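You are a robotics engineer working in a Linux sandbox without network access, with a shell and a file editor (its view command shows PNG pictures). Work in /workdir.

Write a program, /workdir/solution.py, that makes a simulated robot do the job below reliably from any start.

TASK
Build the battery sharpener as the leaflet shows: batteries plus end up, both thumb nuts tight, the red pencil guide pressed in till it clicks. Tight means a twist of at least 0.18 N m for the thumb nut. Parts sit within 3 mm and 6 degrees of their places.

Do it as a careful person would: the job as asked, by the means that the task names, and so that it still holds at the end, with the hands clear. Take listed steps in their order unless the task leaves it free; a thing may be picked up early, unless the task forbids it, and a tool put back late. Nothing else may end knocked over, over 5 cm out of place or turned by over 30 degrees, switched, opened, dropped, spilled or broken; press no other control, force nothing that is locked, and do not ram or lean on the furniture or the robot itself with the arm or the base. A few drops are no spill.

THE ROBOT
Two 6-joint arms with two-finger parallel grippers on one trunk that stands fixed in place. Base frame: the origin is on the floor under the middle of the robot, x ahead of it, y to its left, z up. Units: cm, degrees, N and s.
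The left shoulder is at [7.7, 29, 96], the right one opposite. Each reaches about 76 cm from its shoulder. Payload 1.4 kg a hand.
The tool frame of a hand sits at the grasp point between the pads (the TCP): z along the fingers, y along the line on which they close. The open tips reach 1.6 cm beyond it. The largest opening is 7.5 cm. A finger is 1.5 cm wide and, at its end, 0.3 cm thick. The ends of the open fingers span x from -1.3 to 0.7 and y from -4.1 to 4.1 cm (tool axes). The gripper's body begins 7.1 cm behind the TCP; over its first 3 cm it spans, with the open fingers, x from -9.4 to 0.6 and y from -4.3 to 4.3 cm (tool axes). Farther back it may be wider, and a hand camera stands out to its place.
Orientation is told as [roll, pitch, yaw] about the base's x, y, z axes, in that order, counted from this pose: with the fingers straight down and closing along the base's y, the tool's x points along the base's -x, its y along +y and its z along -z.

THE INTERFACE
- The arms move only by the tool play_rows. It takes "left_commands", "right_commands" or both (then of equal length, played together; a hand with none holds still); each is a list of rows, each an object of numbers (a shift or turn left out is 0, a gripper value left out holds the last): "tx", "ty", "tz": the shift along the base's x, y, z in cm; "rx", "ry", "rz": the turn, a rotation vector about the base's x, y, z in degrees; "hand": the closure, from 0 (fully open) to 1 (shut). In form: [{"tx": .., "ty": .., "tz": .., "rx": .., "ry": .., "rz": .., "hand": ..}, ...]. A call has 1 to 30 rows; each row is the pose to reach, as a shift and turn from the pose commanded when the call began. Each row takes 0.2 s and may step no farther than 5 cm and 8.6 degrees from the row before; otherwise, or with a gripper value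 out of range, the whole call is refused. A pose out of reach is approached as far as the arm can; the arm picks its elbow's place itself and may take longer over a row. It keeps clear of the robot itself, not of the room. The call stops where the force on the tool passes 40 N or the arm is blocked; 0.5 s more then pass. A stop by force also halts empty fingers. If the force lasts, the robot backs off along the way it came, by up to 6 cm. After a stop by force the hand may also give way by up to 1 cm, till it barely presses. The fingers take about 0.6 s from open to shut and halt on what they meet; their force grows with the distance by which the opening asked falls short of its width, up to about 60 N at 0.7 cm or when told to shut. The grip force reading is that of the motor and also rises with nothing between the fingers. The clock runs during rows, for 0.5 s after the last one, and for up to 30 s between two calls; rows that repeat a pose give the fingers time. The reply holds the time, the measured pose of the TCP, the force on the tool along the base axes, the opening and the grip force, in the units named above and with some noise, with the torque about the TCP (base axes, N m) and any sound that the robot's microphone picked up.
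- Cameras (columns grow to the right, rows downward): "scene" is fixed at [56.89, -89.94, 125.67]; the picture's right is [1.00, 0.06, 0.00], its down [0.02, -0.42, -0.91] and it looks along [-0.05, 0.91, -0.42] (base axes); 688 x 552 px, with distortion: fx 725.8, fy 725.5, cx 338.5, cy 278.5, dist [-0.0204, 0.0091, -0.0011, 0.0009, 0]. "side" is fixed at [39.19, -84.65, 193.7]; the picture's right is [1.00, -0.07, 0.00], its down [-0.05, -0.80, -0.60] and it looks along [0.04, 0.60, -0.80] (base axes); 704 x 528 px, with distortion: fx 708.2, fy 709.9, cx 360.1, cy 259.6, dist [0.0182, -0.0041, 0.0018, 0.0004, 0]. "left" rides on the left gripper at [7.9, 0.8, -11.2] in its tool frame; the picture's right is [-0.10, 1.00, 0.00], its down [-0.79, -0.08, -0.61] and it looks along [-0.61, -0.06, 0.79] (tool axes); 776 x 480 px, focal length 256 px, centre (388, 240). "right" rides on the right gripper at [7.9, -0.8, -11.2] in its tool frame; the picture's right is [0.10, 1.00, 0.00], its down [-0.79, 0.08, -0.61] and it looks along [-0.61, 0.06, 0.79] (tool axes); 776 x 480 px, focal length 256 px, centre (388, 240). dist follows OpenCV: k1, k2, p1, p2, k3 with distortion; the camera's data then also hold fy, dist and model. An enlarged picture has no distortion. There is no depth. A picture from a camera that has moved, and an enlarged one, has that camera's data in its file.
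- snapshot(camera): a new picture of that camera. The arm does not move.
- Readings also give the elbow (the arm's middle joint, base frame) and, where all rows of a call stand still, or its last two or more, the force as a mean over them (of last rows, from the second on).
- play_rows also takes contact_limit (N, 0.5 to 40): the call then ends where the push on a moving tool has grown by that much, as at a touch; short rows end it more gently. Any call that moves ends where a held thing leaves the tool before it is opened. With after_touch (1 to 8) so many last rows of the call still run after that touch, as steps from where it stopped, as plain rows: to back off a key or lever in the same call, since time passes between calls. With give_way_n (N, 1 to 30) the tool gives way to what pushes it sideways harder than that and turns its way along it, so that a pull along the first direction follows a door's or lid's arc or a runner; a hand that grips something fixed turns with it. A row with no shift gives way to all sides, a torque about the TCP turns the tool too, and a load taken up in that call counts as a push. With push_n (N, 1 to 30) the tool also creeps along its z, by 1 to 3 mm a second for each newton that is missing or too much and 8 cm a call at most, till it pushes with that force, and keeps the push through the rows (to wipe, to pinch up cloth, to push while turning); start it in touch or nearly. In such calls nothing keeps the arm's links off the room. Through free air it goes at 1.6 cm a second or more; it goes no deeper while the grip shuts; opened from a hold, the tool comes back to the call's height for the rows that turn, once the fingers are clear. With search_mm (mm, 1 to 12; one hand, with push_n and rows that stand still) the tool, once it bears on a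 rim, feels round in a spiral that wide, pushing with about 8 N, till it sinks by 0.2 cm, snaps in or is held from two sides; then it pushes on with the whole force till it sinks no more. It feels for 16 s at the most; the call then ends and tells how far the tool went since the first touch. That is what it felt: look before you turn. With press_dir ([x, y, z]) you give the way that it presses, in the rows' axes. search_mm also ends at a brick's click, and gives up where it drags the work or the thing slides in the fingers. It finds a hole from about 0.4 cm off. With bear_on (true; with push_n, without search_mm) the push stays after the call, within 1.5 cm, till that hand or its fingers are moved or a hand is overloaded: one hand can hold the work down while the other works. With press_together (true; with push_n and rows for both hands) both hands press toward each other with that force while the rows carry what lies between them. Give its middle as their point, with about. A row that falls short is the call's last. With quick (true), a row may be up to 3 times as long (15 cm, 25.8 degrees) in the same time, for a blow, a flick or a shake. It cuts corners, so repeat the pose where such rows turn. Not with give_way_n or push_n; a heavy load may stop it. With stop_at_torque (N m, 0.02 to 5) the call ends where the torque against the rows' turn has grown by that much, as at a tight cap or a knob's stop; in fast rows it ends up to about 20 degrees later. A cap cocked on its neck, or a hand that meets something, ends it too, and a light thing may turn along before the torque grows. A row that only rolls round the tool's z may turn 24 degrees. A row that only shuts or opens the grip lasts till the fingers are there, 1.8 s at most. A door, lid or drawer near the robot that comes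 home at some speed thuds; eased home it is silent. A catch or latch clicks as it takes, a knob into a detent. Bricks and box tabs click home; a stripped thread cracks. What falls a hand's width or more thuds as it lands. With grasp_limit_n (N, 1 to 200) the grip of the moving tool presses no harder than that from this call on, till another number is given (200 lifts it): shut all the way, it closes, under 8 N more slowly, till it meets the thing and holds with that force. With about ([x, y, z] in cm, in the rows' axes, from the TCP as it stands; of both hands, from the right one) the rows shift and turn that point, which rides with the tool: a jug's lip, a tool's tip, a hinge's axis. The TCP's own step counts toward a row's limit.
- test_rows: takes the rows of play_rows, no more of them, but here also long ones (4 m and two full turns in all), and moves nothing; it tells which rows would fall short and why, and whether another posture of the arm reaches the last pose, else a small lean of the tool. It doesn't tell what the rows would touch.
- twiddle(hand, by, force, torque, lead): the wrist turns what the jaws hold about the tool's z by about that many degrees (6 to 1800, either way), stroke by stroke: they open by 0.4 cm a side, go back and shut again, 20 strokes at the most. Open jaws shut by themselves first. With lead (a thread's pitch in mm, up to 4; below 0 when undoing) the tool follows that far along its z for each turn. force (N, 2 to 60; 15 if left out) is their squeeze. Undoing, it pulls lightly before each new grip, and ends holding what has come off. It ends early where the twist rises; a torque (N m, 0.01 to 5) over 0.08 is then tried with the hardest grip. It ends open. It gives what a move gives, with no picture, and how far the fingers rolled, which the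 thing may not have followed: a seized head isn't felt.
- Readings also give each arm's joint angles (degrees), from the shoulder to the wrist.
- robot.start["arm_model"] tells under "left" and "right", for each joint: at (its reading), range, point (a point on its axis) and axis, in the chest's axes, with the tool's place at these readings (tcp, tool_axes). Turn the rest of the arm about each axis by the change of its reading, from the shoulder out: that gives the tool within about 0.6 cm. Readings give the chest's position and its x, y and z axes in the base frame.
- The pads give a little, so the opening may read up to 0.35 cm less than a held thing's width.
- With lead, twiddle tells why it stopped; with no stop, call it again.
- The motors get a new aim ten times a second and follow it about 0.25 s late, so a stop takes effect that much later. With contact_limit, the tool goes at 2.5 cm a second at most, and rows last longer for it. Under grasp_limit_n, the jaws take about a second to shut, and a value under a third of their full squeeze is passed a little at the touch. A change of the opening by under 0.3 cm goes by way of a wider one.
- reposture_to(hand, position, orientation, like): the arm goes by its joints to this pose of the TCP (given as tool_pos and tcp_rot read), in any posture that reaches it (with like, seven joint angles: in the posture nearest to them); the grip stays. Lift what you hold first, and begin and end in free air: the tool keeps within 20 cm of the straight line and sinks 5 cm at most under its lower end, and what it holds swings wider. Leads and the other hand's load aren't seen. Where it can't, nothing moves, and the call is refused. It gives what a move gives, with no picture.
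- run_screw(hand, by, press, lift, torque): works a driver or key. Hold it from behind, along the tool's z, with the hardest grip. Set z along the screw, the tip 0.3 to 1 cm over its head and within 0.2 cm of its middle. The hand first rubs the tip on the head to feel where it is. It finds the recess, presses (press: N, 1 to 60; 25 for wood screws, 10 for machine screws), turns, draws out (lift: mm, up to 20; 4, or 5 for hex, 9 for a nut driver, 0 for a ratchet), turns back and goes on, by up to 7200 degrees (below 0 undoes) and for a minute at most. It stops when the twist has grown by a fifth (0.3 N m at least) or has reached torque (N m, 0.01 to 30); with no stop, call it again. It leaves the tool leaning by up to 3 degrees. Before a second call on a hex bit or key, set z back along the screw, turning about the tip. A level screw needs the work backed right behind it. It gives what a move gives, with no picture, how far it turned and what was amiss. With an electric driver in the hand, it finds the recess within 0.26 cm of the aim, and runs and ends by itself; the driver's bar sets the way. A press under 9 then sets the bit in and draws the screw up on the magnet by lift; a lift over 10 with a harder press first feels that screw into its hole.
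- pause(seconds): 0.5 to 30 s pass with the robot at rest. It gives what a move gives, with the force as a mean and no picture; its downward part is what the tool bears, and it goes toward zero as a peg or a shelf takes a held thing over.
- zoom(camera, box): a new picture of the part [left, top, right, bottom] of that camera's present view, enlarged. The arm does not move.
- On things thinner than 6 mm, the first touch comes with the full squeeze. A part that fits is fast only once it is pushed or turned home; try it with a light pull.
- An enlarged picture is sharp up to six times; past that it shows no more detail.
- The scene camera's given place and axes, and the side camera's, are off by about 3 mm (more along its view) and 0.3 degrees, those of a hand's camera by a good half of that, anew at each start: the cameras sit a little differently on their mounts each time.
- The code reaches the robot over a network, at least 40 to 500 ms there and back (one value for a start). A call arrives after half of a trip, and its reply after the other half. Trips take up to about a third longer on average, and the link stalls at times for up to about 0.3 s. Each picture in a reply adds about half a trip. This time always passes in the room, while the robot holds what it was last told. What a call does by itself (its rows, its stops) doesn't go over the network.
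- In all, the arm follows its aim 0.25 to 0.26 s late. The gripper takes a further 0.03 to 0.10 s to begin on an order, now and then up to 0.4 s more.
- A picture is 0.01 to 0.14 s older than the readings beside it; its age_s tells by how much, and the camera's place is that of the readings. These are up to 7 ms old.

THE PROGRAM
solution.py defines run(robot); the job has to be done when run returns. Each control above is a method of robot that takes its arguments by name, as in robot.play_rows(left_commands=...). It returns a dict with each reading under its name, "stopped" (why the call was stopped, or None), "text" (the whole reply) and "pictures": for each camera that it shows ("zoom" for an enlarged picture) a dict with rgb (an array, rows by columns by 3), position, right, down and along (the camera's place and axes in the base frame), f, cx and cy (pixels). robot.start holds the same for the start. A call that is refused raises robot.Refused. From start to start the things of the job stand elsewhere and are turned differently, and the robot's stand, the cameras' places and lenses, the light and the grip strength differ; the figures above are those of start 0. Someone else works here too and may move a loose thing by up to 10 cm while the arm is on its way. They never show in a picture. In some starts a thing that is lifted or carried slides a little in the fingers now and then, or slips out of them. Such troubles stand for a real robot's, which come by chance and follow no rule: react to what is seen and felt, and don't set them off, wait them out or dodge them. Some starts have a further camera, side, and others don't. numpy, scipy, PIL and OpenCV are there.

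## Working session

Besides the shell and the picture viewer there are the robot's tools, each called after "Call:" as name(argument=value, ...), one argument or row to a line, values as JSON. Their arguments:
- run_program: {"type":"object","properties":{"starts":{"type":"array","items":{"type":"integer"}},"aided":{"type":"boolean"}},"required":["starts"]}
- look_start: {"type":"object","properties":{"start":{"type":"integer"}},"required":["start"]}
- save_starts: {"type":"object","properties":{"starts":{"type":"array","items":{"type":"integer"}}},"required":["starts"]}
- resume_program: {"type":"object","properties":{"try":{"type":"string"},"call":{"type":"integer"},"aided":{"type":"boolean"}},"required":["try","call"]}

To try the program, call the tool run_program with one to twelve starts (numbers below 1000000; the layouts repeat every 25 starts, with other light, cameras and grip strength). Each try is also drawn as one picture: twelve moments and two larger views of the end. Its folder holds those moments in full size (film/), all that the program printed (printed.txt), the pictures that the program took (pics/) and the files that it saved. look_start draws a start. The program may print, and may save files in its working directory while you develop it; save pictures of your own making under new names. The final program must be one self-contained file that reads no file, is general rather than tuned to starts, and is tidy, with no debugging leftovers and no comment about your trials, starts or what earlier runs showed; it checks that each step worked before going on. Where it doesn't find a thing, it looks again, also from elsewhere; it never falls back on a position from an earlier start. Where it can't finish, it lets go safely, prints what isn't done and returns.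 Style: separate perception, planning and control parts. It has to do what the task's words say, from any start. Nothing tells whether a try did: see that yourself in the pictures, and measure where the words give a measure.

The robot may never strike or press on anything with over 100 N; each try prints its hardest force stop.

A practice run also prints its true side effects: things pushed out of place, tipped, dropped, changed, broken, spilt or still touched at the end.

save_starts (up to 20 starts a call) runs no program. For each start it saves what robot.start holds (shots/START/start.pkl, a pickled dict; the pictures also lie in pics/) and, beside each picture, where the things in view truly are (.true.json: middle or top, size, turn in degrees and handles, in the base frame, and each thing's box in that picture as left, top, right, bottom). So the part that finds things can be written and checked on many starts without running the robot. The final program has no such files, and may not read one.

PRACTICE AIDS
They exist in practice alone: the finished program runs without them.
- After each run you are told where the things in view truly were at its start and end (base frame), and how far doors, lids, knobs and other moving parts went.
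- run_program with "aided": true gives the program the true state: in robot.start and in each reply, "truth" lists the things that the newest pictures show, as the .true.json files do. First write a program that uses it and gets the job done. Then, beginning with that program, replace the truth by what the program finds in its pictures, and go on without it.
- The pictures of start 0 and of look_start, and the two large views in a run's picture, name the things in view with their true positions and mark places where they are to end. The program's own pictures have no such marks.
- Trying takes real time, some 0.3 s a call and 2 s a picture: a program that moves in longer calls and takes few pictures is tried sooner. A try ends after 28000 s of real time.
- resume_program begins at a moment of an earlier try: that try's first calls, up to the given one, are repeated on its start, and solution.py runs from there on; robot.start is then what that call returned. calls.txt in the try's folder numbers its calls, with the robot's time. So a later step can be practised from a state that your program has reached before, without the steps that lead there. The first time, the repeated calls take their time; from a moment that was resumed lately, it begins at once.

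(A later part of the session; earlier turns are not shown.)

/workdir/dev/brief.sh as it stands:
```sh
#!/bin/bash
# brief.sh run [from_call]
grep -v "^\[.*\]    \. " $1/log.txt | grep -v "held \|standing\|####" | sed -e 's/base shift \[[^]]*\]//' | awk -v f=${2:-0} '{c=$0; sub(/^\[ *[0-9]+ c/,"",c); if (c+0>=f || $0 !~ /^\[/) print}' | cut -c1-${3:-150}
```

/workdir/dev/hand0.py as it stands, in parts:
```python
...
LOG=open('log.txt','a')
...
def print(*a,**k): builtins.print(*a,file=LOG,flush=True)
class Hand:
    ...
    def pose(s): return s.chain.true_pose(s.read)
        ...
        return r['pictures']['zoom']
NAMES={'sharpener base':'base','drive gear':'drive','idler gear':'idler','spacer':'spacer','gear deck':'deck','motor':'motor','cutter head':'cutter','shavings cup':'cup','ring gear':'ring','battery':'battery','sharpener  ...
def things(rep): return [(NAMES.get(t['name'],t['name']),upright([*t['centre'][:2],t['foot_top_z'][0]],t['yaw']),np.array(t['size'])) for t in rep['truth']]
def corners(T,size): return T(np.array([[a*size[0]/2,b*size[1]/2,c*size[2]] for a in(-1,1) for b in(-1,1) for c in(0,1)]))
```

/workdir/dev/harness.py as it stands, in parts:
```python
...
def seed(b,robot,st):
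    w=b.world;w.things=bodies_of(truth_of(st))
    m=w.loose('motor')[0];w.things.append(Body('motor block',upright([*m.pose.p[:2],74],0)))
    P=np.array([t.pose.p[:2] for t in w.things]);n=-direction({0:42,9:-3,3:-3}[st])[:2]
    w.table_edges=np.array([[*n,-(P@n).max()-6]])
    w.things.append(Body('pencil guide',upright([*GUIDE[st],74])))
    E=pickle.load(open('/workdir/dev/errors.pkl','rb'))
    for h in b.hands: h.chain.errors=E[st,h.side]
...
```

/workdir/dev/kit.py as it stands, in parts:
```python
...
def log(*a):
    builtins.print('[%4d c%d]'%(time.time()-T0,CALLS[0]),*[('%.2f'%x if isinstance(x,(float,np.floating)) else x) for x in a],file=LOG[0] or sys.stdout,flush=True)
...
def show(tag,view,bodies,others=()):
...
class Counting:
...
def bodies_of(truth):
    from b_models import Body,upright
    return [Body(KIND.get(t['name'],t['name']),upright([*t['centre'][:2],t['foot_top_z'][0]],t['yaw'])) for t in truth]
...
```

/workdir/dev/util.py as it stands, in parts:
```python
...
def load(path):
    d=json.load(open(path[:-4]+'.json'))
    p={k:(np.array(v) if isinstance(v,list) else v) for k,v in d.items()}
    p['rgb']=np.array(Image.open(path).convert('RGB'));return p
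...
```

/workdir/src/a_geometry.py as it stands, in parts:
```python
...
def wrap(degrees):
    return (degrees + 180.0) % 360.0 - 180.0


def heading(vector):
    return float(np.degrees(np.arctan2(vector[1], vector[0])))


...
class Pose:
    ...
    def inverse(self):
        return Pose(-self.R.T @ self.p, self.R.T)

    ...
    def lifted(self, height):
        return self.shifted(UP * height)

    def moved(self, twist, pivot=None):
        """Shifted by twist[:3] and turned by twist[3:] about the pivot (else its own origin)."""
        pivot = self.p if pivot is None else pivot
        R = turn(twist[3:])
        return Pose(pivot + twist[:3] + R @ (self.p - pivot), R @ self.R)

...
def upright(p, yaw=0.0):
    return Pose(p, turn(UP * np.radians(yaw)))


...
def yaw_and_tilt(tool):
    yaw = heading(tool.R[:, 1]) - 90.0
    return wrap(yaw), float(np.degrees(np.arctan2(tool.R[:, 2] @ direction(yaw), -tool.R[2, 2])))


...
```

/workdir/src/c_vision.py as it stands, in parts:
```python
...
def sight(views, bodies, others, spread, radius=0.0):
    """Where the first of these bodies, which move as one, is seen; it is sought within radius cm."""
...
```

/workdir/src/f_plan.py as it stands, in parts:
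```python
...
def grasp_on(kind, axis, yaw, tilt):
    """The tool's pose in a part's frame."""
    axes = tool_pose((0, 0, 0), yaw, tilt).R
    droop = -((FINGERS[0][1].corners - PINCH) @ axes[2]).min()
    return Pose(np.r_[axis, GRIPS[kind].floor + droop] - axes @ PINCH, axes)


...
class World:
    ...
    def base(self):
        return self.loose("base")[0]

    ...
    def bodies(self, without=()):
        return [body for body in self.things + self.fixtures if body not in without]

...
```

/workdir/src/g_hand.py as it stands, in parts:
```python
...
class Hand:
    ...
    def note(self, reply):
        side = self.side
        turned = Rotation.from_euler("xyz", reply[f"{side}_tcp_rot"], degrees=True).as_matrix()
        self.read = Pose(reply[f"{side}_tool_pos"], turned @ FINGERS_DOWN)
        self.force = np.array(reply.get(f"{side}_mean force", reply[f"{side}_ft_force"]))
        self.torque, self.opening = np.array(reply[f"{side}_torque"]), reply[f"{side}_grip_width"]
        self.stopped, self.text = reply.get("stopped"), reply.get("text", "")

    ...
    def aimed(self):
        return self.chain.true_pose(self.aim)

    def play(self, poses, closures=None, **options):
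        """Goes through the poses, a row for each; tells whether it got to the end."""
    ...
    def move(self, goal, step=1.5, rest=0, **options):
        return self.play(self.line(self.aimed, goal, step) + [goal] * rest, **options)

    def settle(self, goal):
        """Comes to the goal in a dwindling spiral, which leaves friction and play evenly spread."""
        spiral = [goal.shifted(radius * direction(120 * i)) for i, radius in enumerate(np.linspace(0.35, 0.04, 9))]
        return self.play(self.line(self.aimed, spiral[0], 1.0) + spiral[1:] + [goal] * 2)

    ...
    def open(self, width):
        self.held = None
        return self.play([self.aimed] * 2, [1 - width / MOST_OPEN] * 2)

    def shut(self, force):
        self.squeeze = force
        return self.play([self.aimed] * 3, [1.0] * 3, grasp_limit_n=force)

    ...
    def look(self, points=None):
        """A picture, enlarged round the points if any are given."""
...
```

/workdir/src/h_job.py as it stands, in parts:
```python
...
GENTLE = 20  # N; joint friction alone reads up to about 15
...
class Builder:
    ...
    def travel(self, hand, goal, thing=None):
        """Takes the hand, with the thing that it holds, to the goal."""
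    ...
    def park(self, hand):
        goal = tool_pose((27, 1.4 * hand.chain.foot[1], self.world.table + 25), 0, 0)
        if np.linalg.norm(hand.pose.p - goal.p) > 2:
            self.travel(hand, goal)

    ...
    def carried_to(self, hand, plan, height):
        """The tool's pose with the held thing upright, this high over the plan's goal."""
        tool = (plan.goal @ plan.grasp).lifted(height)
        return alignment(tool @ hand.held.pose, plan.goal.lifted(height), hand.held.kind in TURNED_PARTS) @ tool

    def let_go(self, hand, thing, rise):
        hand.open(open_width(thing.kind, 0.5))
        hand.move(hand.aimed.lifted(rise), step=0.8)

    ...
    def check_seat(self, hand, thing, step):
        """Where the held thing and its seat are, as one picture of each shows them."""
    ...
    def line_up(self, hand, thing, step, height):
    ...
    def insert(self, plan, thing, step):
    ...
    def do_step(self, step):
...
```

View /tmp/m.png

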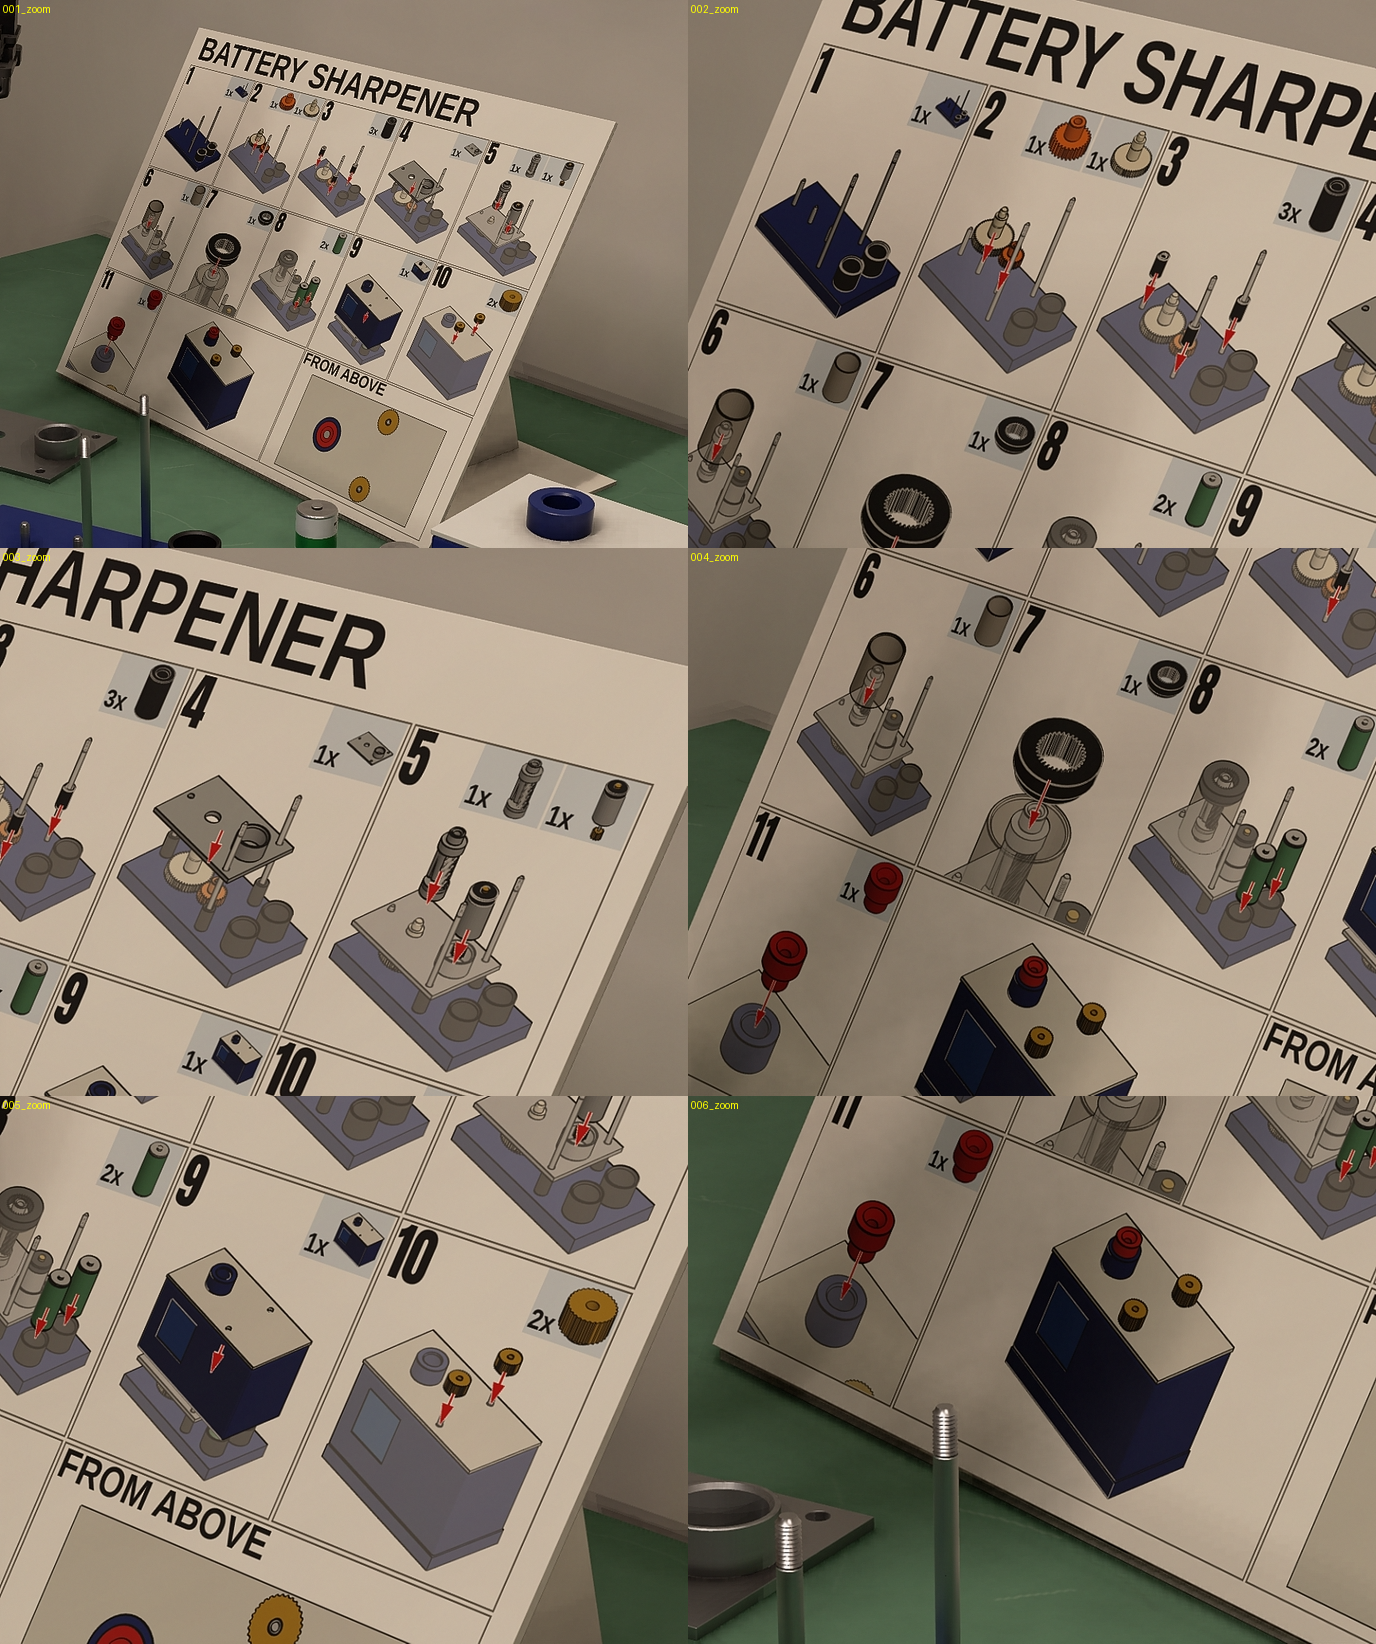

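```bash
cd /workdir; cat > dev/exp1.py <<'E'
from harness import *
def reseed(b):
    for h in b.hands:
        if h.held is not None or h.closure>0.95: h.open(7)
        h.move(h.aimed.lifted(max(0,96-h.aimed.p[2])))
    for h in b.hands: b.park(h)
    T=[]
    for cam in('side','scene'): T+=b.robot.snapshot(camera=cam)['truth']
    B=bodies_of(T)
    for t in b.world.things:
        if t in b.world.fitted: continue
        c=[x for x in B if x.kind==t.kind and not any(np.linalg.norm(x.pose.p-f.pose.p)<1.5 for f in b.world.things if f is not t and f.kind==t.kind)]
        if c: b.world.put(t,min(c,key=lambda x:np.linalg.norm(x.pose.p-t.pose.p)).pose)
def tr(b,h,kind):
    r=b.robot.last
    for t in r.get('truth',[]):
        if kind in t['name']: log('   TRUTH',t['name'],t['centre'],t['foot_top_z'],t['yaw'],{k:v for k,v in t.items() if k not in('name','centre','foot_top_z','yaw','size','box')})
def arc(tool,pivot,deg,drop,step=7):
    n=int(abs(deg)/step)+1
    return [tool.moved(np.r_[0,0,-drop*(i+1)/n,0,0,np.radians(deg)*(i+1)/n],pivot) for i in range(n)]
def nut(self,plan,thing,step,mode):
    hand,world=plan.hand,self.world;gate=step.gates[0]
    bearing=heading(world.base.pose(step.seat)-hand.chain.foot)
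    y=yaw_and_tilt(plan.goal@plan.grasp)[0]
    plan=plan._replace(goal=plan.goal@upright((0,0,0),wrap(bearing+60-y)))
    self.travel(hand,self.carried_to(hand,plan,gate+1.5),thing)
    hand.settle((self.carried_to(hand,plan,gate+0.9)@hand.pose.inverse())@hand.aimed)
    part,seat=self.line_up(hand,thing,step,gate+0.4)
    h=(seat.inverse()@part).p[2]
    for d in(.6,.3,.3):
        hand.move(hand.aimed.lifted(-d),step=.15,rest=2,contact_limit=GENTLE);log('TEXT',repr(hand.text[:200]));part,seat=self.check_seat(hand,thing,step);tr(self,hand,'nut')
    for k in range(2):
        P=arc(hand.aimed,part.p,-60,.02);hand.play(P+[P[-1]]*2,stop_at_torque=.3);part,seat=self.check_seat(hand,thing,step);tr(self,hand,'nut')
    log('TEXT',repr(hand.text))
    thing.pose=part
    if mode=='twiddle':
        for k in range(4):
            r=self.robot.twiddle(hand=hand.side,by=1440,force=15,torque=.25,lead=1.0);hand.note(r);hand.aim=hand.read;log('TW',repr(r['text']));
            v=hand.look(thing.corners);s=sight([v],[thing],world.bodies([thing]),(.3,.3,.4,.01,.01,.1),.5);log('nut',s.quality,(seat.inverse()@s.pose).p,show('nut',v,[thing.at(s.pose)]));tr(self,hand,'nut');tr(self,hand,'base')
            if 'tight' in r['text'] or 'twist' in r['text']: break
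        hand.closure=1-hand.opening/7.5
    else:
        tilt=yaw_and_tilt(hand.pose)[1]
        for k in range(30):
            hand.open(4.4)
            P=arc(hand.aimed,part.p,wrap(bearing+80-yaw_and_tilt(hand.aimed)[0]) ,0,7.5);hand.play(P+[P[-1]]*2)
            v=hand.look(thing.corners);s=sight([v],[thing],world.bodies([thing]),(.3,.3,.4,.01,.01,.1),.5);log('nut',s.quality,(seat.inverse()@s.pose).p,show('nut',v,[thing.at(s.pose)]));tr(self,hand,'nut')
            part=thing.pose=upright(s.pose.p)
            goal=part@grasp_on('thumb nut',(0,0),bearing+80,tilt)
            hand.move((goal@hand.pose.inverse())@hand.aimed)
            hand.shut(30)
            P=arc(hand.aimed,part.p,-160,.045);ok=hand.play(P+[P[-1]]*2,stop_at_torque=.3);log('yaw',yaw_and_tilt(hand.pose)[0]-bearing)
            if not ok:
                log('TEXT',repr(hand.text));hand.look(thing.corners);tr(self,hand,'nut');tr(self,hand,'base')
                for j in range(4):
                    P=arc(hand.aimed,part.p,-3,0,1);hand.play(P+[P[-1]]*2);log('yaw',yaw_and_tilt(hand.pose)[0]-bearing);hand.look(thing.corners);tr(self,hand,'nut');tr(self,hand,'base')
                break
        hand.open(4.4)
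    world.fitted.append(thing);hand.held=None
    hand.move(hand.aimed.lifted(4))
def guide(self,plan,thing,step):
    hand,world=plan.hand,self.world;gate=step.gates[0]
    self.travel(hand,self.carried_to(hand,plan,gate+1.5),thing)
    hand.settle((self.carried_to(hand,plan,gate+0.9)@hand.pose.inverse())@hand.aimed)
    part,seat=self.line_up(hand,thing,step,gate+0.4)
    for d in(.7,.4,.4,.5,.5,.5,.5,.5,.5):
        hand.move(hand.aimed.lifted(-d),step=.15,rest=2);log('TEXT',repr(hand.text[-200:]),[k for k in self.robot.last if 'left' not in k and 'right' not in k]);c='click' in hand.text
        if c: log('CLICK',repr(hand.text),self.robot.last.get('sound'),self.robot.last.get('sounds'))
        part,seat=self.check_seat(hand,thing,step)
        if c or hand.stopped: break
    hand.move(hand.pose)
    thing.pose=part;world.fitted.append(thing);self.let_go(hand,thing,4)
def run(robot):
    LOG[0]=open('log.txt','a');st=int(os.getcwd().split('start')[-1].split('_')[0]);robot=Counting(robot)
    b=Builder(robot);seed(b,robot,st);plain=b.insert
    for k in (range(12,16) if st==3 else range(16)):
        b.insert={13:lambda *a:nut(b,*a,'own'),14:lambda *a:nut(b,*a,'twiddle'),15:lambda *a:guide(b,*a)}.get(k,plain)
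        log('######## step',k)
        for attempt in range(2):
            try: b.do_step(STEPS[k]);break
            except Setback as e:
                log('SETBACK',e);held=any(h.held is not None for h in b.hands)
                if held: return
                reseed(b)
            except Exception: log(traceback.format_exc());return
        else: return
    for h in b.hands: b.park(h)
E
cat > solution.py <<'E'
import sys;sys.path.insert(0,'/workdir/dev')
from exp1 import *
E
python3 -c "import solution"; python3 - <<'E'
import json;print(json.load(open('/workdir/shots/0/pics/000_scene.true.json'))['things'][:3])
E
grep -n "truth" dev/hand0.py runs/005_start3/solution.py | head -5
```

```text
[{'name': 'sharpener base', 'centre': [44.9, 5.2, 80.0], 'size': [19.0, 10.0, 12.1], 'yaw': -24.0, 'tilt': 0, 'foot_top_z': [74.0, 86.1], 'box': [225, 246, 367, 350]}, {'name': 'drive gear', 'centre': [24.8, 8.6, 75.7], 'size': [4.9, 4.9, 3.5], 'yaw': -75.0, 'tilt': 0, 'foot_top_z': [74.0, 77.5], 'box': [154, 291, 188, 319]}, {'name': 'idler gear', 'centre': [23.8, 30.6, 74.8], 'size': [2.7, 2.7, 1.7], 'yaw': -38.0, 'tilt': 0, 'foot_top_z': [74.0, 75.7], 'box': [189, 247, 206, 260]}]
dev/hand0.py:39:def things(rep): return [(NAMES.get(t['name'],t['name']),upright([*t['centre'][:2],t['foot_top_z'][0]],t['yaw']),np.array(t['size'])) for t in rep['truth']]
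runs/005_start3/solution.py:7:    b=np.array(truth(s,'sharpener base')[0]['centre'])
```

Call:
run_program(
  starts=[3,0,9],
  aided=true,
)

```text
start 3: the program ran to its end; ended at 401 s after 206 calls; force stops 0; side effects: none; picture: runs/010_start3/film.png
truly, at the start (base frame, cm): sharpener base middle [51.5, -9.6, 80.0], turned -76.0 degrees; drive gear middle [39.7, 5.0, 75.7], turned -84.0 degrees; idler gear middle [29.5, 6.3, 74.8], turned -66.0 degrees; spacer middle [46.0, 6.5, 75.0], turned -82.0 degrees; spacer middle [48.5, 18.3, 75.0], turned -74.0 degrees; spacer middle [35.0, 23.2, 75.0], turned -91.0 degrees; gear deck middle [61.3, 19.5, 74.9], turned -73.0 degrees; motor middle [48.3, 31.7, 77.8], turned -106.0 degrees; cutter head middle [30.4, -19.5, 77.0], turned -62.0 degrees; shavings cup middle [32.7, -34.0, 76.7], turned -69.0 degrees; ring gear middle [33.6, -45.9, 74.7], turned -79.0 degrees; battery middle [57.2, -24.4, 76.5], turned -121.0 degrees; battery middle [45.0, -23.7, 76.5], turned -123.0 degrees; sharpener hood middle [57.3, -38.8, 79.4], turned -74.0 degrees; thumb nut middle [44.4, -34.9, 74.7], turned -78.0 degrees; thumb nut middle [44.4, -45.3, 74.7], turned -71.0 degrees
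truly, at the end (base frame, cm): sharpener base middle [39.9, -9.4, 80.0], turned -91.0 degrees; drive gear middle [39.7, 5.0, 75.7], turned -84.0 degrees; idler gear middle [29.5, 6.3, 74.8], turned -66.0 degrees; spacer middle [46.0, 6.5, 75.0], turned -82.0 degrees; spacer middle [48.5, 18.3, 75.0], turned -74.0 degrees; spacer middle [35.0, 23.2, 75.0], turned -91.0 degrees; gear deck middle [61.3, 19.5, 74.9], turned -73.0 degrees; motor middle [48.3, 31.7, 77.8], turned -106.0 degrees; cutter head middle [30.4, -19.5, 77.0], turned -62.0 degrees; shavings cup middle [32.7, -34.0, 76.7], turned -69.0 degrees; ring gear middle [33.6, -45.9, 74.7], turned -79.0 degrees; battery middle [57.2, -24.4, 76.5], turned -121.0 degrees; battery middle [45.0, -23.7, 76.5], turned -123.0 degrees; sharpener hood middle [40.0, -9.4, 81.0], turned -92.0 degrees; thumb nut middle [43.4, -11.9, 85.9], turned -153.0 degrees; thumb nut middle [36.2, -11.8, 86.2], turned -129.0 degrees

start 0: the program ran to its end; ended at 22 s after 12 calls; force stops 0; side effects: none; picture: runs/010_start0/film.png
truly, at the start (base frame, cm): sharpener base middle [44.9, 5.2, 80.0], turned -24.0 degrees; drive gear middle [24.8, 8.6, 75.7], turned -75.0 degrees; idler gear middle [23.8, 30.6, 74.8], turned -38.0 degrees; spacer middle [31.1, 3.1, 75.0], turned -38.0 degrees; spacer middle [27.8, 16.7, 75.0], turned -27.0 degrees; spacer middle [18.9, 13.0, 75.0], turned -48.0 degrees; gear deck middle [37.0, 26.9, 74.9], turned -28.0 degrees; motor middle [23.6, 39.0, 77.8], turned -38.0 degrees; cutter head middle [41.3, -13.9, 77.0], turned -19.0 degrees; shavings cup middle [51.4, -13.5, 76.7], turned -34.0 degrees; ring gear middle [61.2, -24.9, 74.7], turned -29.0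 degrees; battery middle [59.3, 7.2, 76.5], turned -16.0 degrees; battery middle [64.2, 1.7, 76.5], turned -25.0 degrees; sharpener hood middle [75.8, -6.5, 79.4], turned -39.0 degrees; thumb nut middle [63.5, -17.2, 74.7], turned -19.0 degrees; thumb nut middle [70.2, -18.5, 74.7], turned -36.0 degrees
truly, at the end (base frame, cm): sharpener base middle [44.9, 5.2, 80.0], turned -24.0 degrees; drive gear middle [24.8, 8.6, 75.7], turned -75.0 degrees; idler gear middle [23.8, 30.6, 74.8], turned -38.0 degrees; spacer middle [31.1, 3.1, 75.0], turned -38.0 degrees; spacer middle [27.8, 16.7, 75.0], turned -27.0 degrees; spacer middle [18.9, 13.0, 75.0], turned -48.0 degrees; gear deck middle [37.0, 26.9, 74.9], turned -28.0 degrees; motor middle [23.6, 39.0, 77.8], turned -38.0 degrees; cutter head middle [41.3, -13.9, 77.0], turned -19.0 degrees; shavings cup middle [51.4, -13.5, 76.7], turned -34.0 degrees; ring gear middle [61.2, -24.9, 74.7], turned -29.0 degrees; battery middle [59.3, 7.2, 76.5], turned -16.0 degrees; battery middle [64.2, 1.7, 76.5], turned -25.0 degrees; sharpener hood middle [75.8, -6.5, 79.4], turned -39.0 degrees; thumb nut middle [63.5, -17.2, 74.7], turned -19.0 degrees; thumb nut middle [70.2, -18.5, 74.7], turned -36.0 degrees

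start 9: the program ran to its end; ended at 68 s after 31 calls; force stops 0; side effects: none; picture: runs/010_start9/film.png
truly, at the start (base frame, cm): sharpener base middle [56.8, 1.9, 80.0], turned -90.0 degrees; drive gear middle [39.5, 11.0, 75.7], turned -117.0 degrees; idler gear middle [43.7, 21.4, 74.8], turned -128.0 degrees; spacer middle [48.6, 10.6, 75.0], turned -106.0 degrees; spacer middle [62.8, 20.5, 75.0], turned -57.0 degrees; spacer middle [67.4, 21.1, 75.0], turned -70.0 degrees; gear deck middle [64.0, 32.1, 74.9], turned -78.0 degrees; motor middle [51.6, 43.2, 77.8], turned -99.0 degrees; cutter head middle [50.9, -11.0, 77.0], turned -101.0 degrees; shavings cup middle [44.5, -20.5, 76.7], turned -119.0 degrees; ring gear middle [46.4, -28.9, 74.7], turned -88.0 degrees; battery middle [57.7, -12.6, 76.5], turned -64.0 degrees; battery middle [52.8, -22.7, 76.5], turned -87.0 degrees; sharpener hood middle [65.0, -25.9, 79.4], turned -89.0 degrees; thumb nut middle [53.4, -30.2, 74.7], turned -115.0 degrees; thumb nut middle [53.2, -38.4, 74.7], turned -91.0 degrees
truly, at the end (base frame, cm): sharpener base middle [56.8, 1.9, 80.0], turned -90.0 degrees; drive gear middle [39.5, 11.0, 75.7], turned -117.0 degrees; idler gear middle [51.7, 20.7, 74.8], turned -163.0 degrees; spacer middle [48.6, 10.6, 75.0], turned -106.0 degrees; spacer middle [62.8, 20.5, 75.0], turned -57.0 degrees; spacer middle [67.4, 21.1, 75.0], turned -70.0 degrees; gear deck middle [64.0, 32.1, 74.9], turned -78.0 degrees; motor middle [51.6, 43.2, 77.8], turned -99.0 degrees; cutter head middle [50.9, -11.0, 77.0], turned -101.0 degrees; shavings cup middle [44.5, -20.5, 76.7], turned -119.0 degrees; ring gear middle [46.4, -28.9, 74.7], turned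 -88.0 degrees; battery middle [57.7, -12.6, 76.5], turned -64.0 degrees; battery middle [52.8, -22.7, 76.5], turned -87.0 degrees; sharpener hood middle [65.0, -25.9, 79.4], turned -89.0 degrees; thumb nut middle [53.4, -30.2, 74.7], turned -115.0 degrees; thumb nut middle [53.2, -38.4, 74.7], turned -91.0 degrees
```

```bash
cd /workdir; for s in 0 9; do echo == $s; cut -c1-200 runs/010_start$s/log.txt | tail -32; done
```

```text
== 0
[   3 c0] ######## step 0
[   7 c0] == base to [41.5  3.  74. ] -90.00 left 3.75 (36.0, 7.0)
[   9 c1]    . r 4 to [ 27. -42.  99.] err [-0.08 -0.1  -0.05] 0.3deg F [ 1. -2.  1.] T [-0.02  0.02  0.03] w 7.50   
[  10 c2]    . l 2 to [30.36 14.25 99.18] err [-0.   -0.02 -0.  ] 0.1deg F [ 0. -0. -0.] T [0.02 0.01 0.01] w 5.10   
[  12 c2] SETBACK no clear way
[  13 c3]    . l 1 to [30.36 14.25 99.18] err [ 0.   -0.02 -0.  ] 0.1deg F [ 0. -0. -0.] T [0.02 0.01 0.02] w 5.10   
[  13 c4]    . r 1 to [ 27. -42.  99.] err [-0.09 -0.1  -0.05] 0.3deg F [ 2. -1.  1.] T [0.   0.06 0.  ] w 7.50   
[  16 c5]    . l 21 to [27. 42. 99.] err [-0.07 -0.17 -0.02] 0.3deg F [ 2. -0.  2.] T [-0.03 -0.02  0.  ] w 5.10   
[  22 c7] == base to [41.5  3.  74. ] -90.00 left 3.75 (36.0, 6.999999999999999)
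[  24 c8]    . l 2 to [27. 42. 99.] err [-0.07 -0.18 -0.03] 0.3deg F [2. 1. 1.] T [-0.02  0.02  0.02] w 5.10   
[  25 c8] SETBACK no clear way
[  26 c9]    . l 1 to [27. 42. 99.] err [-0.08 -0.18 -0.03] 0.3deg F [2. 1. 1.] T [-0.02  0.01  0.03] w 5.10   
[  27 c10]    . r 1 to [ 27. -42.  99.] err [-0.09 -0.09 -0.05] 0.2deg F [ 1. -0.  0.] T [-0.02  0.02  0.  ] w 7.50   
== 9
[   2 c0] ######## step 0
[  12 c0] == idler gear direct left 5.46 [-8. 42.] [-50.  42.] 0
[  17 c1]    . r 17 to [ 27. -42.  99.] err [ 0.09  0.08 -0.07] 0.1deg F [ 3. -1.  0.] T [-0.05 -0.03 -0.04] w 7.49   
[  18 c2]    . l 2 to [27.7  44.72 96.11] err [-0.02  0.04  0.  ] 0.1deg F [-0. -0. -0.] T [-0.06 -0.03 -0.04] w 3.04   
[  20 c3]    . l 20 to [42.96 21.5  78.77] err [-0.03  0.01 -0.13] 0.5deg F [0. 1. 2.] T [-0.03  0.04 -0.02] w 3.04   
[  24 c4] standing idler gear q 0.80 267 shift [-0.4   0.18 -0.43] lean 0.80 1
[  26 c5]    . l 1 to [42.59 21.68 78.35] err [ 0.17  0.   -0.13] 0.3deg F [-2.  0.  1.] T [-0.03 -0.07  0.  ] w 3.04   
[  27 c6]    . l 6 to [42.59 21.68 76.02] err [-0.04  0.01  0.05] 0.3deg F [-0. -1.  3.] T [0.02 0.01 0.03] w 3.04 {'contact_limit': 20}  
[  28 c7] standing idler gear q 0.69 268 shift [-0.24  0.08 -0.39] lean 1.21 2
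[  29 c8]    . l 2 to [42.38 21.76 76.07] err [-0.02 -0.01 -0.11] 0.2deg F [1. 0. 0.] T [-0.01  0.06 -0.04] w 3.04 {'contact_limit': 20}  
[  30 c9]    . l 3 to [42.38 21.76 76.07] err [-0.01  0.01 -0.1 ] 0.2deg F [-0. -0. -0.] T [ 0.04 -0.04 -0.04] w 0.00 {'grasp_limit_n': 30}  
[  31 c10]    . l 2 to [42.38 21.76 76.07] err [-0.01  0.01 -0.1 ] 0.2deg F [-0. -0. -0.] T [-0.01  0.02 -0.01] w 3.10   
[  31 c11]    . l 2 to [42.38 21.76 78.4 ] err [-0.1   0.16 -0.18] 0.2deg F [ 2. -1. -4.] T [-0.03 -0.1  -0.01] w 3.10   
[  31 c11] SETBACK the grip on the idler gear missed
[  33 c12]    . l 12 to [42.38 21.76 96.  ] err [-0.15 -0.05 -0.02] 0.2deg F [ 1. -1. -3.] T [-0.02 -0.1  -0.05] w 3.10   
[  34 c13]    . r 1 to [ 27. -42.  99.] err [ 0.08  0.09 -0.07] 0.1deg F [ 1. -0. -0.] T [-0.05  0.02 -0.02] w 7.49   
[  36 c14]    . l 18 to [27. 42. 99.] err [ 0.09  0.06 -0.1 ] 0.4deg F [-2. -2. -1.] T [-0.03 -0.04  0.01] w 3.10   
[  46 c16] == idler gear direct left 5.46 [-14.  42.] [-50.  42.] 0
[  49 c17]    . l 2 to [27. 42. 99.] err [ 0.11  0.07 -0.09] 0.4deg F [-1. -1. -1.] T [-0.02 -0.01  0.03] w 3.10   
[  52 c18]    . l 22 to [49.88 21.18 78.77] err [-0.16 -0.17 -0.04] 0.3deg F [-3. -0.  2.] T [ 0.04  0.04 -0.01] w 3.10   
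[  53 c19] standing idler gear q 0.77 266 shift [-0.23  0.02 -0.35] lean 0.71 3
[  53 c20]    . l 1 to [49.68 21.2  78.43] err [-0.04 -0.14  0.05] 0.2deg F [-1. -0. -0.] T [-0.05  0.01  0.  ] w 3.10   
[  54 c21]    . l 6 to [49.68 21.2  76.1 ] err [-0.14  0.02  0.01] 0.3deg F [-1.  1.  1.] T [0.02 0.   0.  ] w 3.10 {'contact_limit': 20}  
[  55 c22] standing idler gear q 0.65 266 shift [-0.21  0.1  -0.31] lean 0.98 4
[  55 c23]    . l 2 to [49.48 21.31 76.14] err [-0.1  -0.09 -0.09] 0.3deg F [-1.  1. -1.] T [-0.01 -0.05 -0.02] w 3.10 {'contact_limit': 20}  
[  56 c24]    . l 3 to [49.48 21.31 76.14] err [-0.12 -0.08 -0.08] 0.3deg F [ 0. -0. -1.] T [ 0.   -0.02 -0.01] w 0.00 {'grasp_limit_n': 30}  
[  57 c25]    . l 2 to [49.48 21.31 76.14] err [-0.13 -0.08 -0.09] 0.3deg F [ 0. -0.  0.] T [ 0.01 -0.04 -0.01] w 3.09   
[  58 c26]    . l 2 to [49.48 21.31 78.47] err [-0.2  -0.13 -0.26] 0.4deg F [ 2.  0. -2.] T [ 0.01 -0.05 -0.01] w 3.09   
[  58 c26] SETBACK the grip on the idler gear missed
[  59 c27]    . l 12 to [49.48 21.31 96.  ] err [-0.08 -0.02 -0.09] 0.2deg F [-1. -0. -3.] T [-0.02 -0.03 -0.01] w 3.09   
[  60 c28]    . r 1 to [ 27. -42.  99.] err [ 0.08  0.09 -0.07] 0.1deg F [ 1. -0.  0.] T [-0.03  0.02 -0.02] w 7.49   
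[  63 c29]    . l 19 to [27. 42. 99.] err [-0.04 -0.14  0.05] 0.4deg F [2. 2. 2.] T [0.   0.   0.03] w 3.09   
```

```bash
cd /workdir; dev/brief.sh runs/010_start3 0 220 | head -120
```

```text
[   3 c0] == base to [40. -9. 74.] -90.00 right 0.83 (-16.0, 7.0)
[  37 c18] == hood direct right 0.42 [26. 14.] [10. 14.] 0
[  60 c32] seat q 0.79 192  OFF [-0.38  0.52 11.38] lean 0.48 yaw 0.08 10
[  65 c35] seat q 0.76 192  OFF [-0.07 -0.06 10.91] lean 0.40 yaw 0.08 12
[  69 c38] seat q 0.74 193  OFF [ 0.02 -0.04 10.92] lean 0.43 yaw -0.28 14
[  72 c41] seat q 0.73 188  OFF [ 0.07 -0.09  9.72] lean 0.37 yaw -0.24 16
[  76 c44] seat q 0.74 157  OFF [ 0.05 -0.15  6.54] lean 0.75 yaw -0.48 18
[  79 c47] seat q 0.68 158  OFF [0.15 0.   6.29] lean 0.80 yaw 0.13 20
[  82 c50] seat q 0.70 160  OFF [-0.06  0.03  6.38] lean 0.12 yaw 0.04 22
[  86 c53] seat q 0.77 138  OFF [ 0.   -0.11  5.48] lean 0.63 yaw -0.10 24
[  89 c56] seat q 0.81 122  OFF [ 0.01 -0.05  2.81] lean 0.40 yaw -0.12 26
[  93 c59] seat q 0.82 126  OFF [ 0.08 -0.15  1.72] lean 0.42 yaw -0.15 28
[  97 c62] seat q 0.81 126  OFF [-0.05 -0.04  0.78] lean 0.30 yaw -0.17 30
[ 101 c65] seat q 0.78 128  OFF [ 0.03 -0.01  0.06] lean 0.67 yaw -0.23 32
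[ 105 c67] == thumb nut direct right 2.04 [-8.  7.] [30.  7.] 0
[ 128 c81] seat q 0.74 401  OFF [ 0.2  -0.28  1.62] lean 1.26 yaw 102.14 37
[ 132 c84] seat q 0.72 426  OFF [-0.06  0.04  1.65] lean 0.46 yaw 101.79 39
[ 134 c85] TEXT 'time: 131.8\nleft_tool_pos: [27.07, 42.18, 98.76]\nleft_tcp_rot: [0.2, 0.6, 1.3]\nleft_ft_force: [-0.3, -0.5, 0.2]\nleft_mean force: [0.21, -0.33, -0.05]\nleft_torque: [0.06, 0.01, 0.0]\nleft_grip_width:
[ 136 c87] seat q 0.73 409  OFF [-0.04 -0.02  1.19] lean 0.46 yaw 101.80 41
[ 136 c87]    TRUTH thumb nut [43.5, -11.9, 87.2] [86.4, 87.9] 16.00 {'tilt': 1}
[ 136 c87]    TRUTH thumb nut [44.4, -45.3, 74.7] [74.0, 75.5] -71.00 {'tilt': 0}
[ 137 c88] TEXT 'time: 133.8\nleft_tool_pos: [27.07, 42.18, 98.76]\nleft_tcp_rot: [0.2, 0.6, 1.3]\nleft_ft_force: [-0.5, 1.0, 0.1]\nleft_mean force: [-0.04, -0.06, -0.02]\nleft_torque: [0.07, -0.03, 0.0]\nleft_grip_width
[ 139 c90] seat q 0.73 392  OFF [-0.04 -0.03  0.93] lean 0.41 yaw 101.77 43
[ 139 c90]    TRUTH thumb nut [43.5, -11.9, 86.9] [86.1, 87.7] 16.00 {'tilt': 1}
[ 139 c90]    TRUTH thumb nut [44.4, -45.3, 74.7] [74.0, 75.5] -71.00 {'tilt': 0}
[ 141 c91] TEXT 'time: 136.0\nleft_tool_pos: [27.07, 42.18, 98.76]\nleft_tcp_rot: [0.2, 0.6, 1.3]\nleft_ft_force: [0.1, 0.2, 0.5]\nleft_mean force: [0.03, 0.14, 0.11]\nleft_torque: [0.01, -0.04, 0.02]\nleft_grip_width: 7
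[ 143 c93] seat q 0.45 390  OFF [-0.29 -0.03  0.61] lean 1.18 yaw 101.77 45
[ 143 c93]    TRUTH thumb nut [43.5, -11.9, 86.5] [85.7, 87.3] 16.00 {'tilt': 1}
[ 143 c93]    TRUTH thumb nut [44.4, -45.3, 74.7] [74.0, 75.5] -71.00 {'tilt': 0}
[ 148 c96] seat q 0.85 299  OFF [-0.11 -0.03  0.46] lean 1.46 yaw 42.39 47
[ 148 c96]    TRUTH thumb nut [43.5, -11.9, 86.4] [85.6, 87.2] -44.00 {'tilt': 1}
[ 148 c96]    TRUTH thumb nut [44.4, -45.3, 74.7] [74.0, 75.5] -71.00 {'tilt': 0}
[ 153 c99] seat q 0.82 246  OFF [-0.08  0.02  0.31] lean 1.57 yaw -18.39 49
[ 153 c99]    TRUTH thumb nut [43.5, -11.9, 86.2] [85.5, 87.0] -105.00 {'tilt': 0}
[ 153 c99]    TRUTH thumb nut [44.4, -45.3, 74.7] [74.0, 75.5] -71.00 {'tilt': 0}
[ 153 c99] TEXT "time: 142.9\nleft_tool_pos: [27.07, 42.18, 98.76]\nleft_tcp_rot: [0.2, 0.6, 1.3]\nleft_ft_force: [-0.2, -1.0, -0.3]\nleft_mean force: [0.25, 0.07, -0.1]\nleft_torque: [0.05, -0.01, 0.03]\nleft_grip_width
[ 158 c102] nut 0.74 [-0.34  0.11  0.26] 50
[ 158 c102]    TRUTH thumb nut [43.5, -11.9, 86.2] [85.5, 87.0] -105.00 {'tilt': 0}
[ 158 c102]    TRUTH thumb nut [44.4, -45.3, 74.7] [74.0, 75.5] -71.00 {'tilt': 0}
[ 166 c105] yaw -79.22
[ 171 c108] nut 0.76 [-0.36  0.09  0.23] 51
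[ 171 c108]    TRUTH thumb nut [43.5, -11.9, 86.2] [85.4, 86.9] 96.00 {'tilt': 0}
[ 171 c108]    TRUTH thumb nut [44.4, -45.3, 74.7] [74.0, 75.5] -71.00 {'tilt': 0}
[ 180 c111] yaw -79.21
[ 184 c114] nut 0.72 [-0.38  0.11  0.19] 52
[ 184 c114]    TRUTH thumb nut [43.5, -11.9, 86.1] [85.4, 86.9] -65.00 {'tilt': 0}
[ 184 c114]    TRUTH thumb nut [44.4, -45.3, 74.7] [74.0, 75.5] -71.00 {'tilt': 0}
[ 192 c117] yaw -79.37
[ 197 c120] nut 0.74 [-0.38  0.08  0.12] 53
[ 197 c120]    TRUTH thumb nut [43.5, -11.9, 86.1] [85.4, 86.9] 138.00 {'tilt': 0}
[ 197 c120]    TRUTH thumb nut [44.4, -45.3, 74.7] [74.0, 75.5] -71.00 {'tilt': 0}
[ 204 c123] yaw -79.49
[ 208 c126] nut 0.75 [-0.37  0.08  0.09] 54
[ 208 c126]    TRUTH thumb nut [43.5, -11.9, 86.1] [85.3, 86.8] -21.00 {'tilt': 0}
[ 208 c126]    TRUTH thumb nut [44.4, -45.3, 74.7] [74.0, 75.5] -71.00 {'tilt': 0}
[ 217 c129] yaw -79.24
[ 222 c132] nut 0.76 [-0.37  0.09  0.08] 55
[ 222 c132]    TRUTH thumb nut [43.5, -11.9, 86.0] [85.3, 86.8] 179.00 {'tilt': 0}
[ 222 c132]    TRUTH thumb nut [44.4, -45.3, 74.7] [74.0, 75.5] -71.00 {'tilt': 0}
[ 231 c135] yaw -79.13
[ 236 c138] nut 0.76 [-0.37  0.08  0.03] 56
[ 236 c138]    TRUTH thumb nut [43.5, -11.9, 86.0] [85.2, 86.7] 20.00 {'tilt': 0}
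[ 236 c138]    TRUTH thumb nut [44.4, -45.3, 74.7] [74.0, 75.5] -71.00 {'tilt': 0}
[ 250 c141] yaw -78.23
[ 255 c144] nut 0.77 [-0.42  0.08  0.01] 57
[ 255 c144]    TRUTH thumb nut [43.5, -11.9, 85.9] [85.2, 86.7] -126.00 {'tilt': 0}
[ 255 c144]    TRUTH thumb nut [44.4, -45.3, 74.7] [74.0, 75.5] -71.00 {'tilt': 0}
[ 260 c147] yaw 53.54
[ 260 c147] TEXT "time: 267.7\nleft_tool_pos: [27.05, 42.19, 98.76]\nleft_tcp_rot: [0.1, 0.6, 1.3]\nleft_ft_force: [-0.3, 0.2, -0.5]\nleft_torque: [0.0, 0.02, 0.03]\nleft_grip_width: 7.53\nleft_grasp_force: 0.0\nleft_joi
[ 261 c148]    TRUTH thumb nut [43.5, -11.9, 85.9] [85.2, 86.7] -144.00 {'tilt': 0}
[ 261 c148]    TRUTH thumb nut [44.4, -45.3, 74.7] [74.0, 75.5] -71.00 {'tilt': 0}
[ 261 c148]    TRUTH sharpener base [39.9, -9.5, 80.0] [74.0, 86.1] -90.00 {'tilt': 0}
[ 263 c149] yaw 52.65
[ 264 c150]    TRUTH thumb nut [43.5, -11.9, 85.9] [85.2, 86.7] -145.00 {'tilt': 0}
[ 264 c150]    TRUTH thumb nut [44.4, -45.3, 74.7] [74.0, 75.5] -71.00 {'tilt': 0}
[ 264 c150]    TRUTH sharpener base [39.9, -9.5, 80.0] [74.0, 86.1] -90.00 {'tilt': 0}
[ 266 c151] yaw 49.89
[ 267 c152]    TRUTH thumb nut [43.5, -11.9, 85.9] [85.2, 86.7] -147.00 {'tilt': 0}
[ 267 c152]    TRUTH thumb nut [44.4, -45.3, 74.7] [74.0, 75.5] -71.00 {'tilt': 0}
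[ 267 c152]    TRUTH sharpener base [39.9, -9.5, 80.0] [74.0, 86.1] -90.00 {'tilt': 0}
[ 270 c153] yaw 46.90
[ 271 c154]    TRUTH thumb nut [43.5, -11.9, 85.9] [85.2, 86.7] -150.00 {'tilt': 0}
[ 271 c154]    TRUTH thumb nut [44.4, -45.3, 74.7] [74.0, 75.5] -71.00 {'tilt': 0}
[ 271 c154]    TRUTH sharpener base [39.9, -9.5, 80.0] [74.0, 86.1] -90.00 {'tilt': 0}
[ 273 c155] yaw 43.92
[ 274 c156]    TRUTH thumb nut [43.5, -11.9, 85.9] [85.2, 86.7] -152.00 {'tilt': 0}
[ 274 c156]    TRUTH thumb nut [44.4, -45.3, 74.7] [74.0, 75.5] -71.00 {'tilt': 0}
[ 274 c156]    TRUTH sharpener base [39.9, -9.5, 80.0] [74.0, 86.1] -91.00 {'tilt': 0}
[ 279 c158] == thumb nut direct right 2.08 [-21.   7.] [30.  7.] 0
[ 306 c173] seat q 0.69 366  OFF [ 0.58 -0.08  1.81] lean 0.76 yaw 129.43 62
[ 312 c176] seat q 0.67 413  OFF [ 0.11 -0.04  1.65] lean 0.36 yaw 129.35 64
[ 317 c179] seat q 0.70 421  OFF [-0.14  0.02  1.62] lean 0.24 yaw 129.44 66
[ 321 c182] seat q 0.69 408  OFF [ 0.06 -0.01  1.62] lean 0.45 yaw 129.28 68
[ 323 c183] TEXT 'time: 320.9\nleft_tool_pos: [27.05, 42.18, 98.76]\nleft_tcp_rot: [0.1, 0.6, 1.3]\nleft_ft_force: [0.8, -0.9, 0.5]\nleft_mean force: [0.02, -0.19, -0.19]\nleft_torque: [0.02, 0.0, 0.0]\nleft_grip_width: 
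[ 325 c185] seat q 0.69 376  OFF [ 0.11 -0.04  1.06] lean 0.24 yaw 129.39 70
[ 325 c185]    TRUTH thumb nut [43.5, -11.9, 85.9] [85.2, 86.7] -153.00 {'tilt': 0}
[ 325 c185]    TRUTH thumb nut [36.3, -11.9, 86.9] [86.2, 87.7] 42.00 {'tilt': 1}
[ 326 c186] TEXT 'time: 323.0\nleft_tool_pos: [27.05, 42.18, 98.76]\nleft_tcp_rot: [0.1, 0.6, 1.3]\nleft_ft_force: [0.3, 0.0, 0.1]\nleft_mean force: [-0.37, 0.09, -0.13]\nleft_torque: [-0.02, 0.0, 0.01]\nleft_grip_width:
[ 328 c188] seat q 0.72 359  OFF [ 0.08 -0.01  0.82] lean 0.42 yaw 129.34 72
[ 328 c188]    TRUTH thumb nut [43.5, -11.9, 85.9] [85.2, 86.7] -153.00 {'tilt': 0}
[ 328 c188]    TRUTH thumb nut [36.3, -11.9, 86.7] [85.9, 87.5] 42.00 {'tilt': 1}
[ 330 c189] TEXT 'time: 325.0\nleft_tool_pos: [27.05, 42.18, 98.76]\nleft_tcp_rot: [0.1, 0.6, 1.3]\nleft_ft_force: [-0.7, -0.5, -0.2]\nleft_mean force: [-0.36, 0.2, -0.14]\nleft_torque: [0.02, -0.02, 0.01]\nleft_grip_wid
[ 332 c191] seat q 0.71 359  OFF [ 0.07 -0.    0.56] lean 0.59 yaw 129.33 74
[ 332 c191]    TRUTH thumb nut [43.5, -11.9, 85.9] [85.2, 86.7] -153.00 {'tilt': 0}
[ 332 c191]    TRUTH thumb nut [36.3, -11.8, 86.4] [85.7, 87.2] 42.00 {'tilt': 1}
[ 338 c194] seat q 0.76 402  OFF [ 0.07 -0.02  0.34] lean 0.57 yaw 71.40 76
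[ 338 c194]    TRUTH thumb nut [43.4, -11.9, 85.9] [85.2, 86.7] -153.00 {'tilt': 0}
[ 338 c194]    TRUTH thumb nut [36.2, -11.8, 86.2] [85.5, 87.0] -17.00 {'tilt': 0}
[ 344 c197] seat q 0.81 478  OFF [ 0.08 -0.04  0.35] lean 0.25 yaw 12.30 78
[ 344 c197]    TRUTH thumb nut [43.4, -11.9, 85.9] [85.2, 86.7] -153.00 {'tilt': 0}
[ 344 c197]    TRUTH thumb nut [36.2, -11.8, 86.2] [85.5, 87.0] -76.00 {'tilt': 0}
[ 344 c197] TEXT "time: 332.4\nleft_tool_pos: [27.05, 42.18, 98.76]\nleft_tcp_rot: [0.1, 0.6, 1.2]\nleft_ft_force: [-0.3, 0.7, 0.0]\nleft_mean force: [0.49, 0.06, -0.15]\nleft_torque: [-0.03, -0.01, 0.0]\nleft_grip_width
[ 368 c198] TW 'time: 361.0\nleft_tool_pos: [27.05, 42.18, 98.76]\nleft_tcp_rot: [0.0, 0.6, 1.2]\nleft_ft_force: [0.0, 0.4, 0.3]\nleft_torque: [0.01, 0.01, 0.03]\nleft_grip_width: 7.53\nleft_grasp_force: 0.0\nleft_joint 
[ 369 c199] nut 0.75 [-0.03  0.01  0.33] 79
[ 369 c199]    TRUTH thumb nut [43.4, -11.9, 85.9] [85.2, 86.7] -153.00 {'tilt': 0}
[ 369 c199]    TRUTH thumb nut [36.2, -11.8, 86.2] [85.5, 87.0] -116.00 {'tilt': 0}
[ 369 c199]    TRUTH sharpener base [39.9, -9.5, 80.0] [74.0, 86.1] -91.00 {'tilt': 0}
[ 396 c200] TW 'time: 394.1\nleft_tool_pos: [27.05, 42.18, 98.76]\nleft_tcp_rot: [0.0, 0.6, 1.2]\nleft_ft_force: [0.0, 0.0, -1.4]\nleft_mean force: [0.07, -0.22, -0.01]\nleft_torque: [0.01, 0.0, -0.02]\nleft_grip_width: 
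[ 397 c201] nut 0.79 [-0.03  0.08  0.25] 80
[ 397 c201]    TRUTH thumb nut [43.4, -11.9, 85.9] [85.2, 86.7] -153.00 {'tilt': 0}
```

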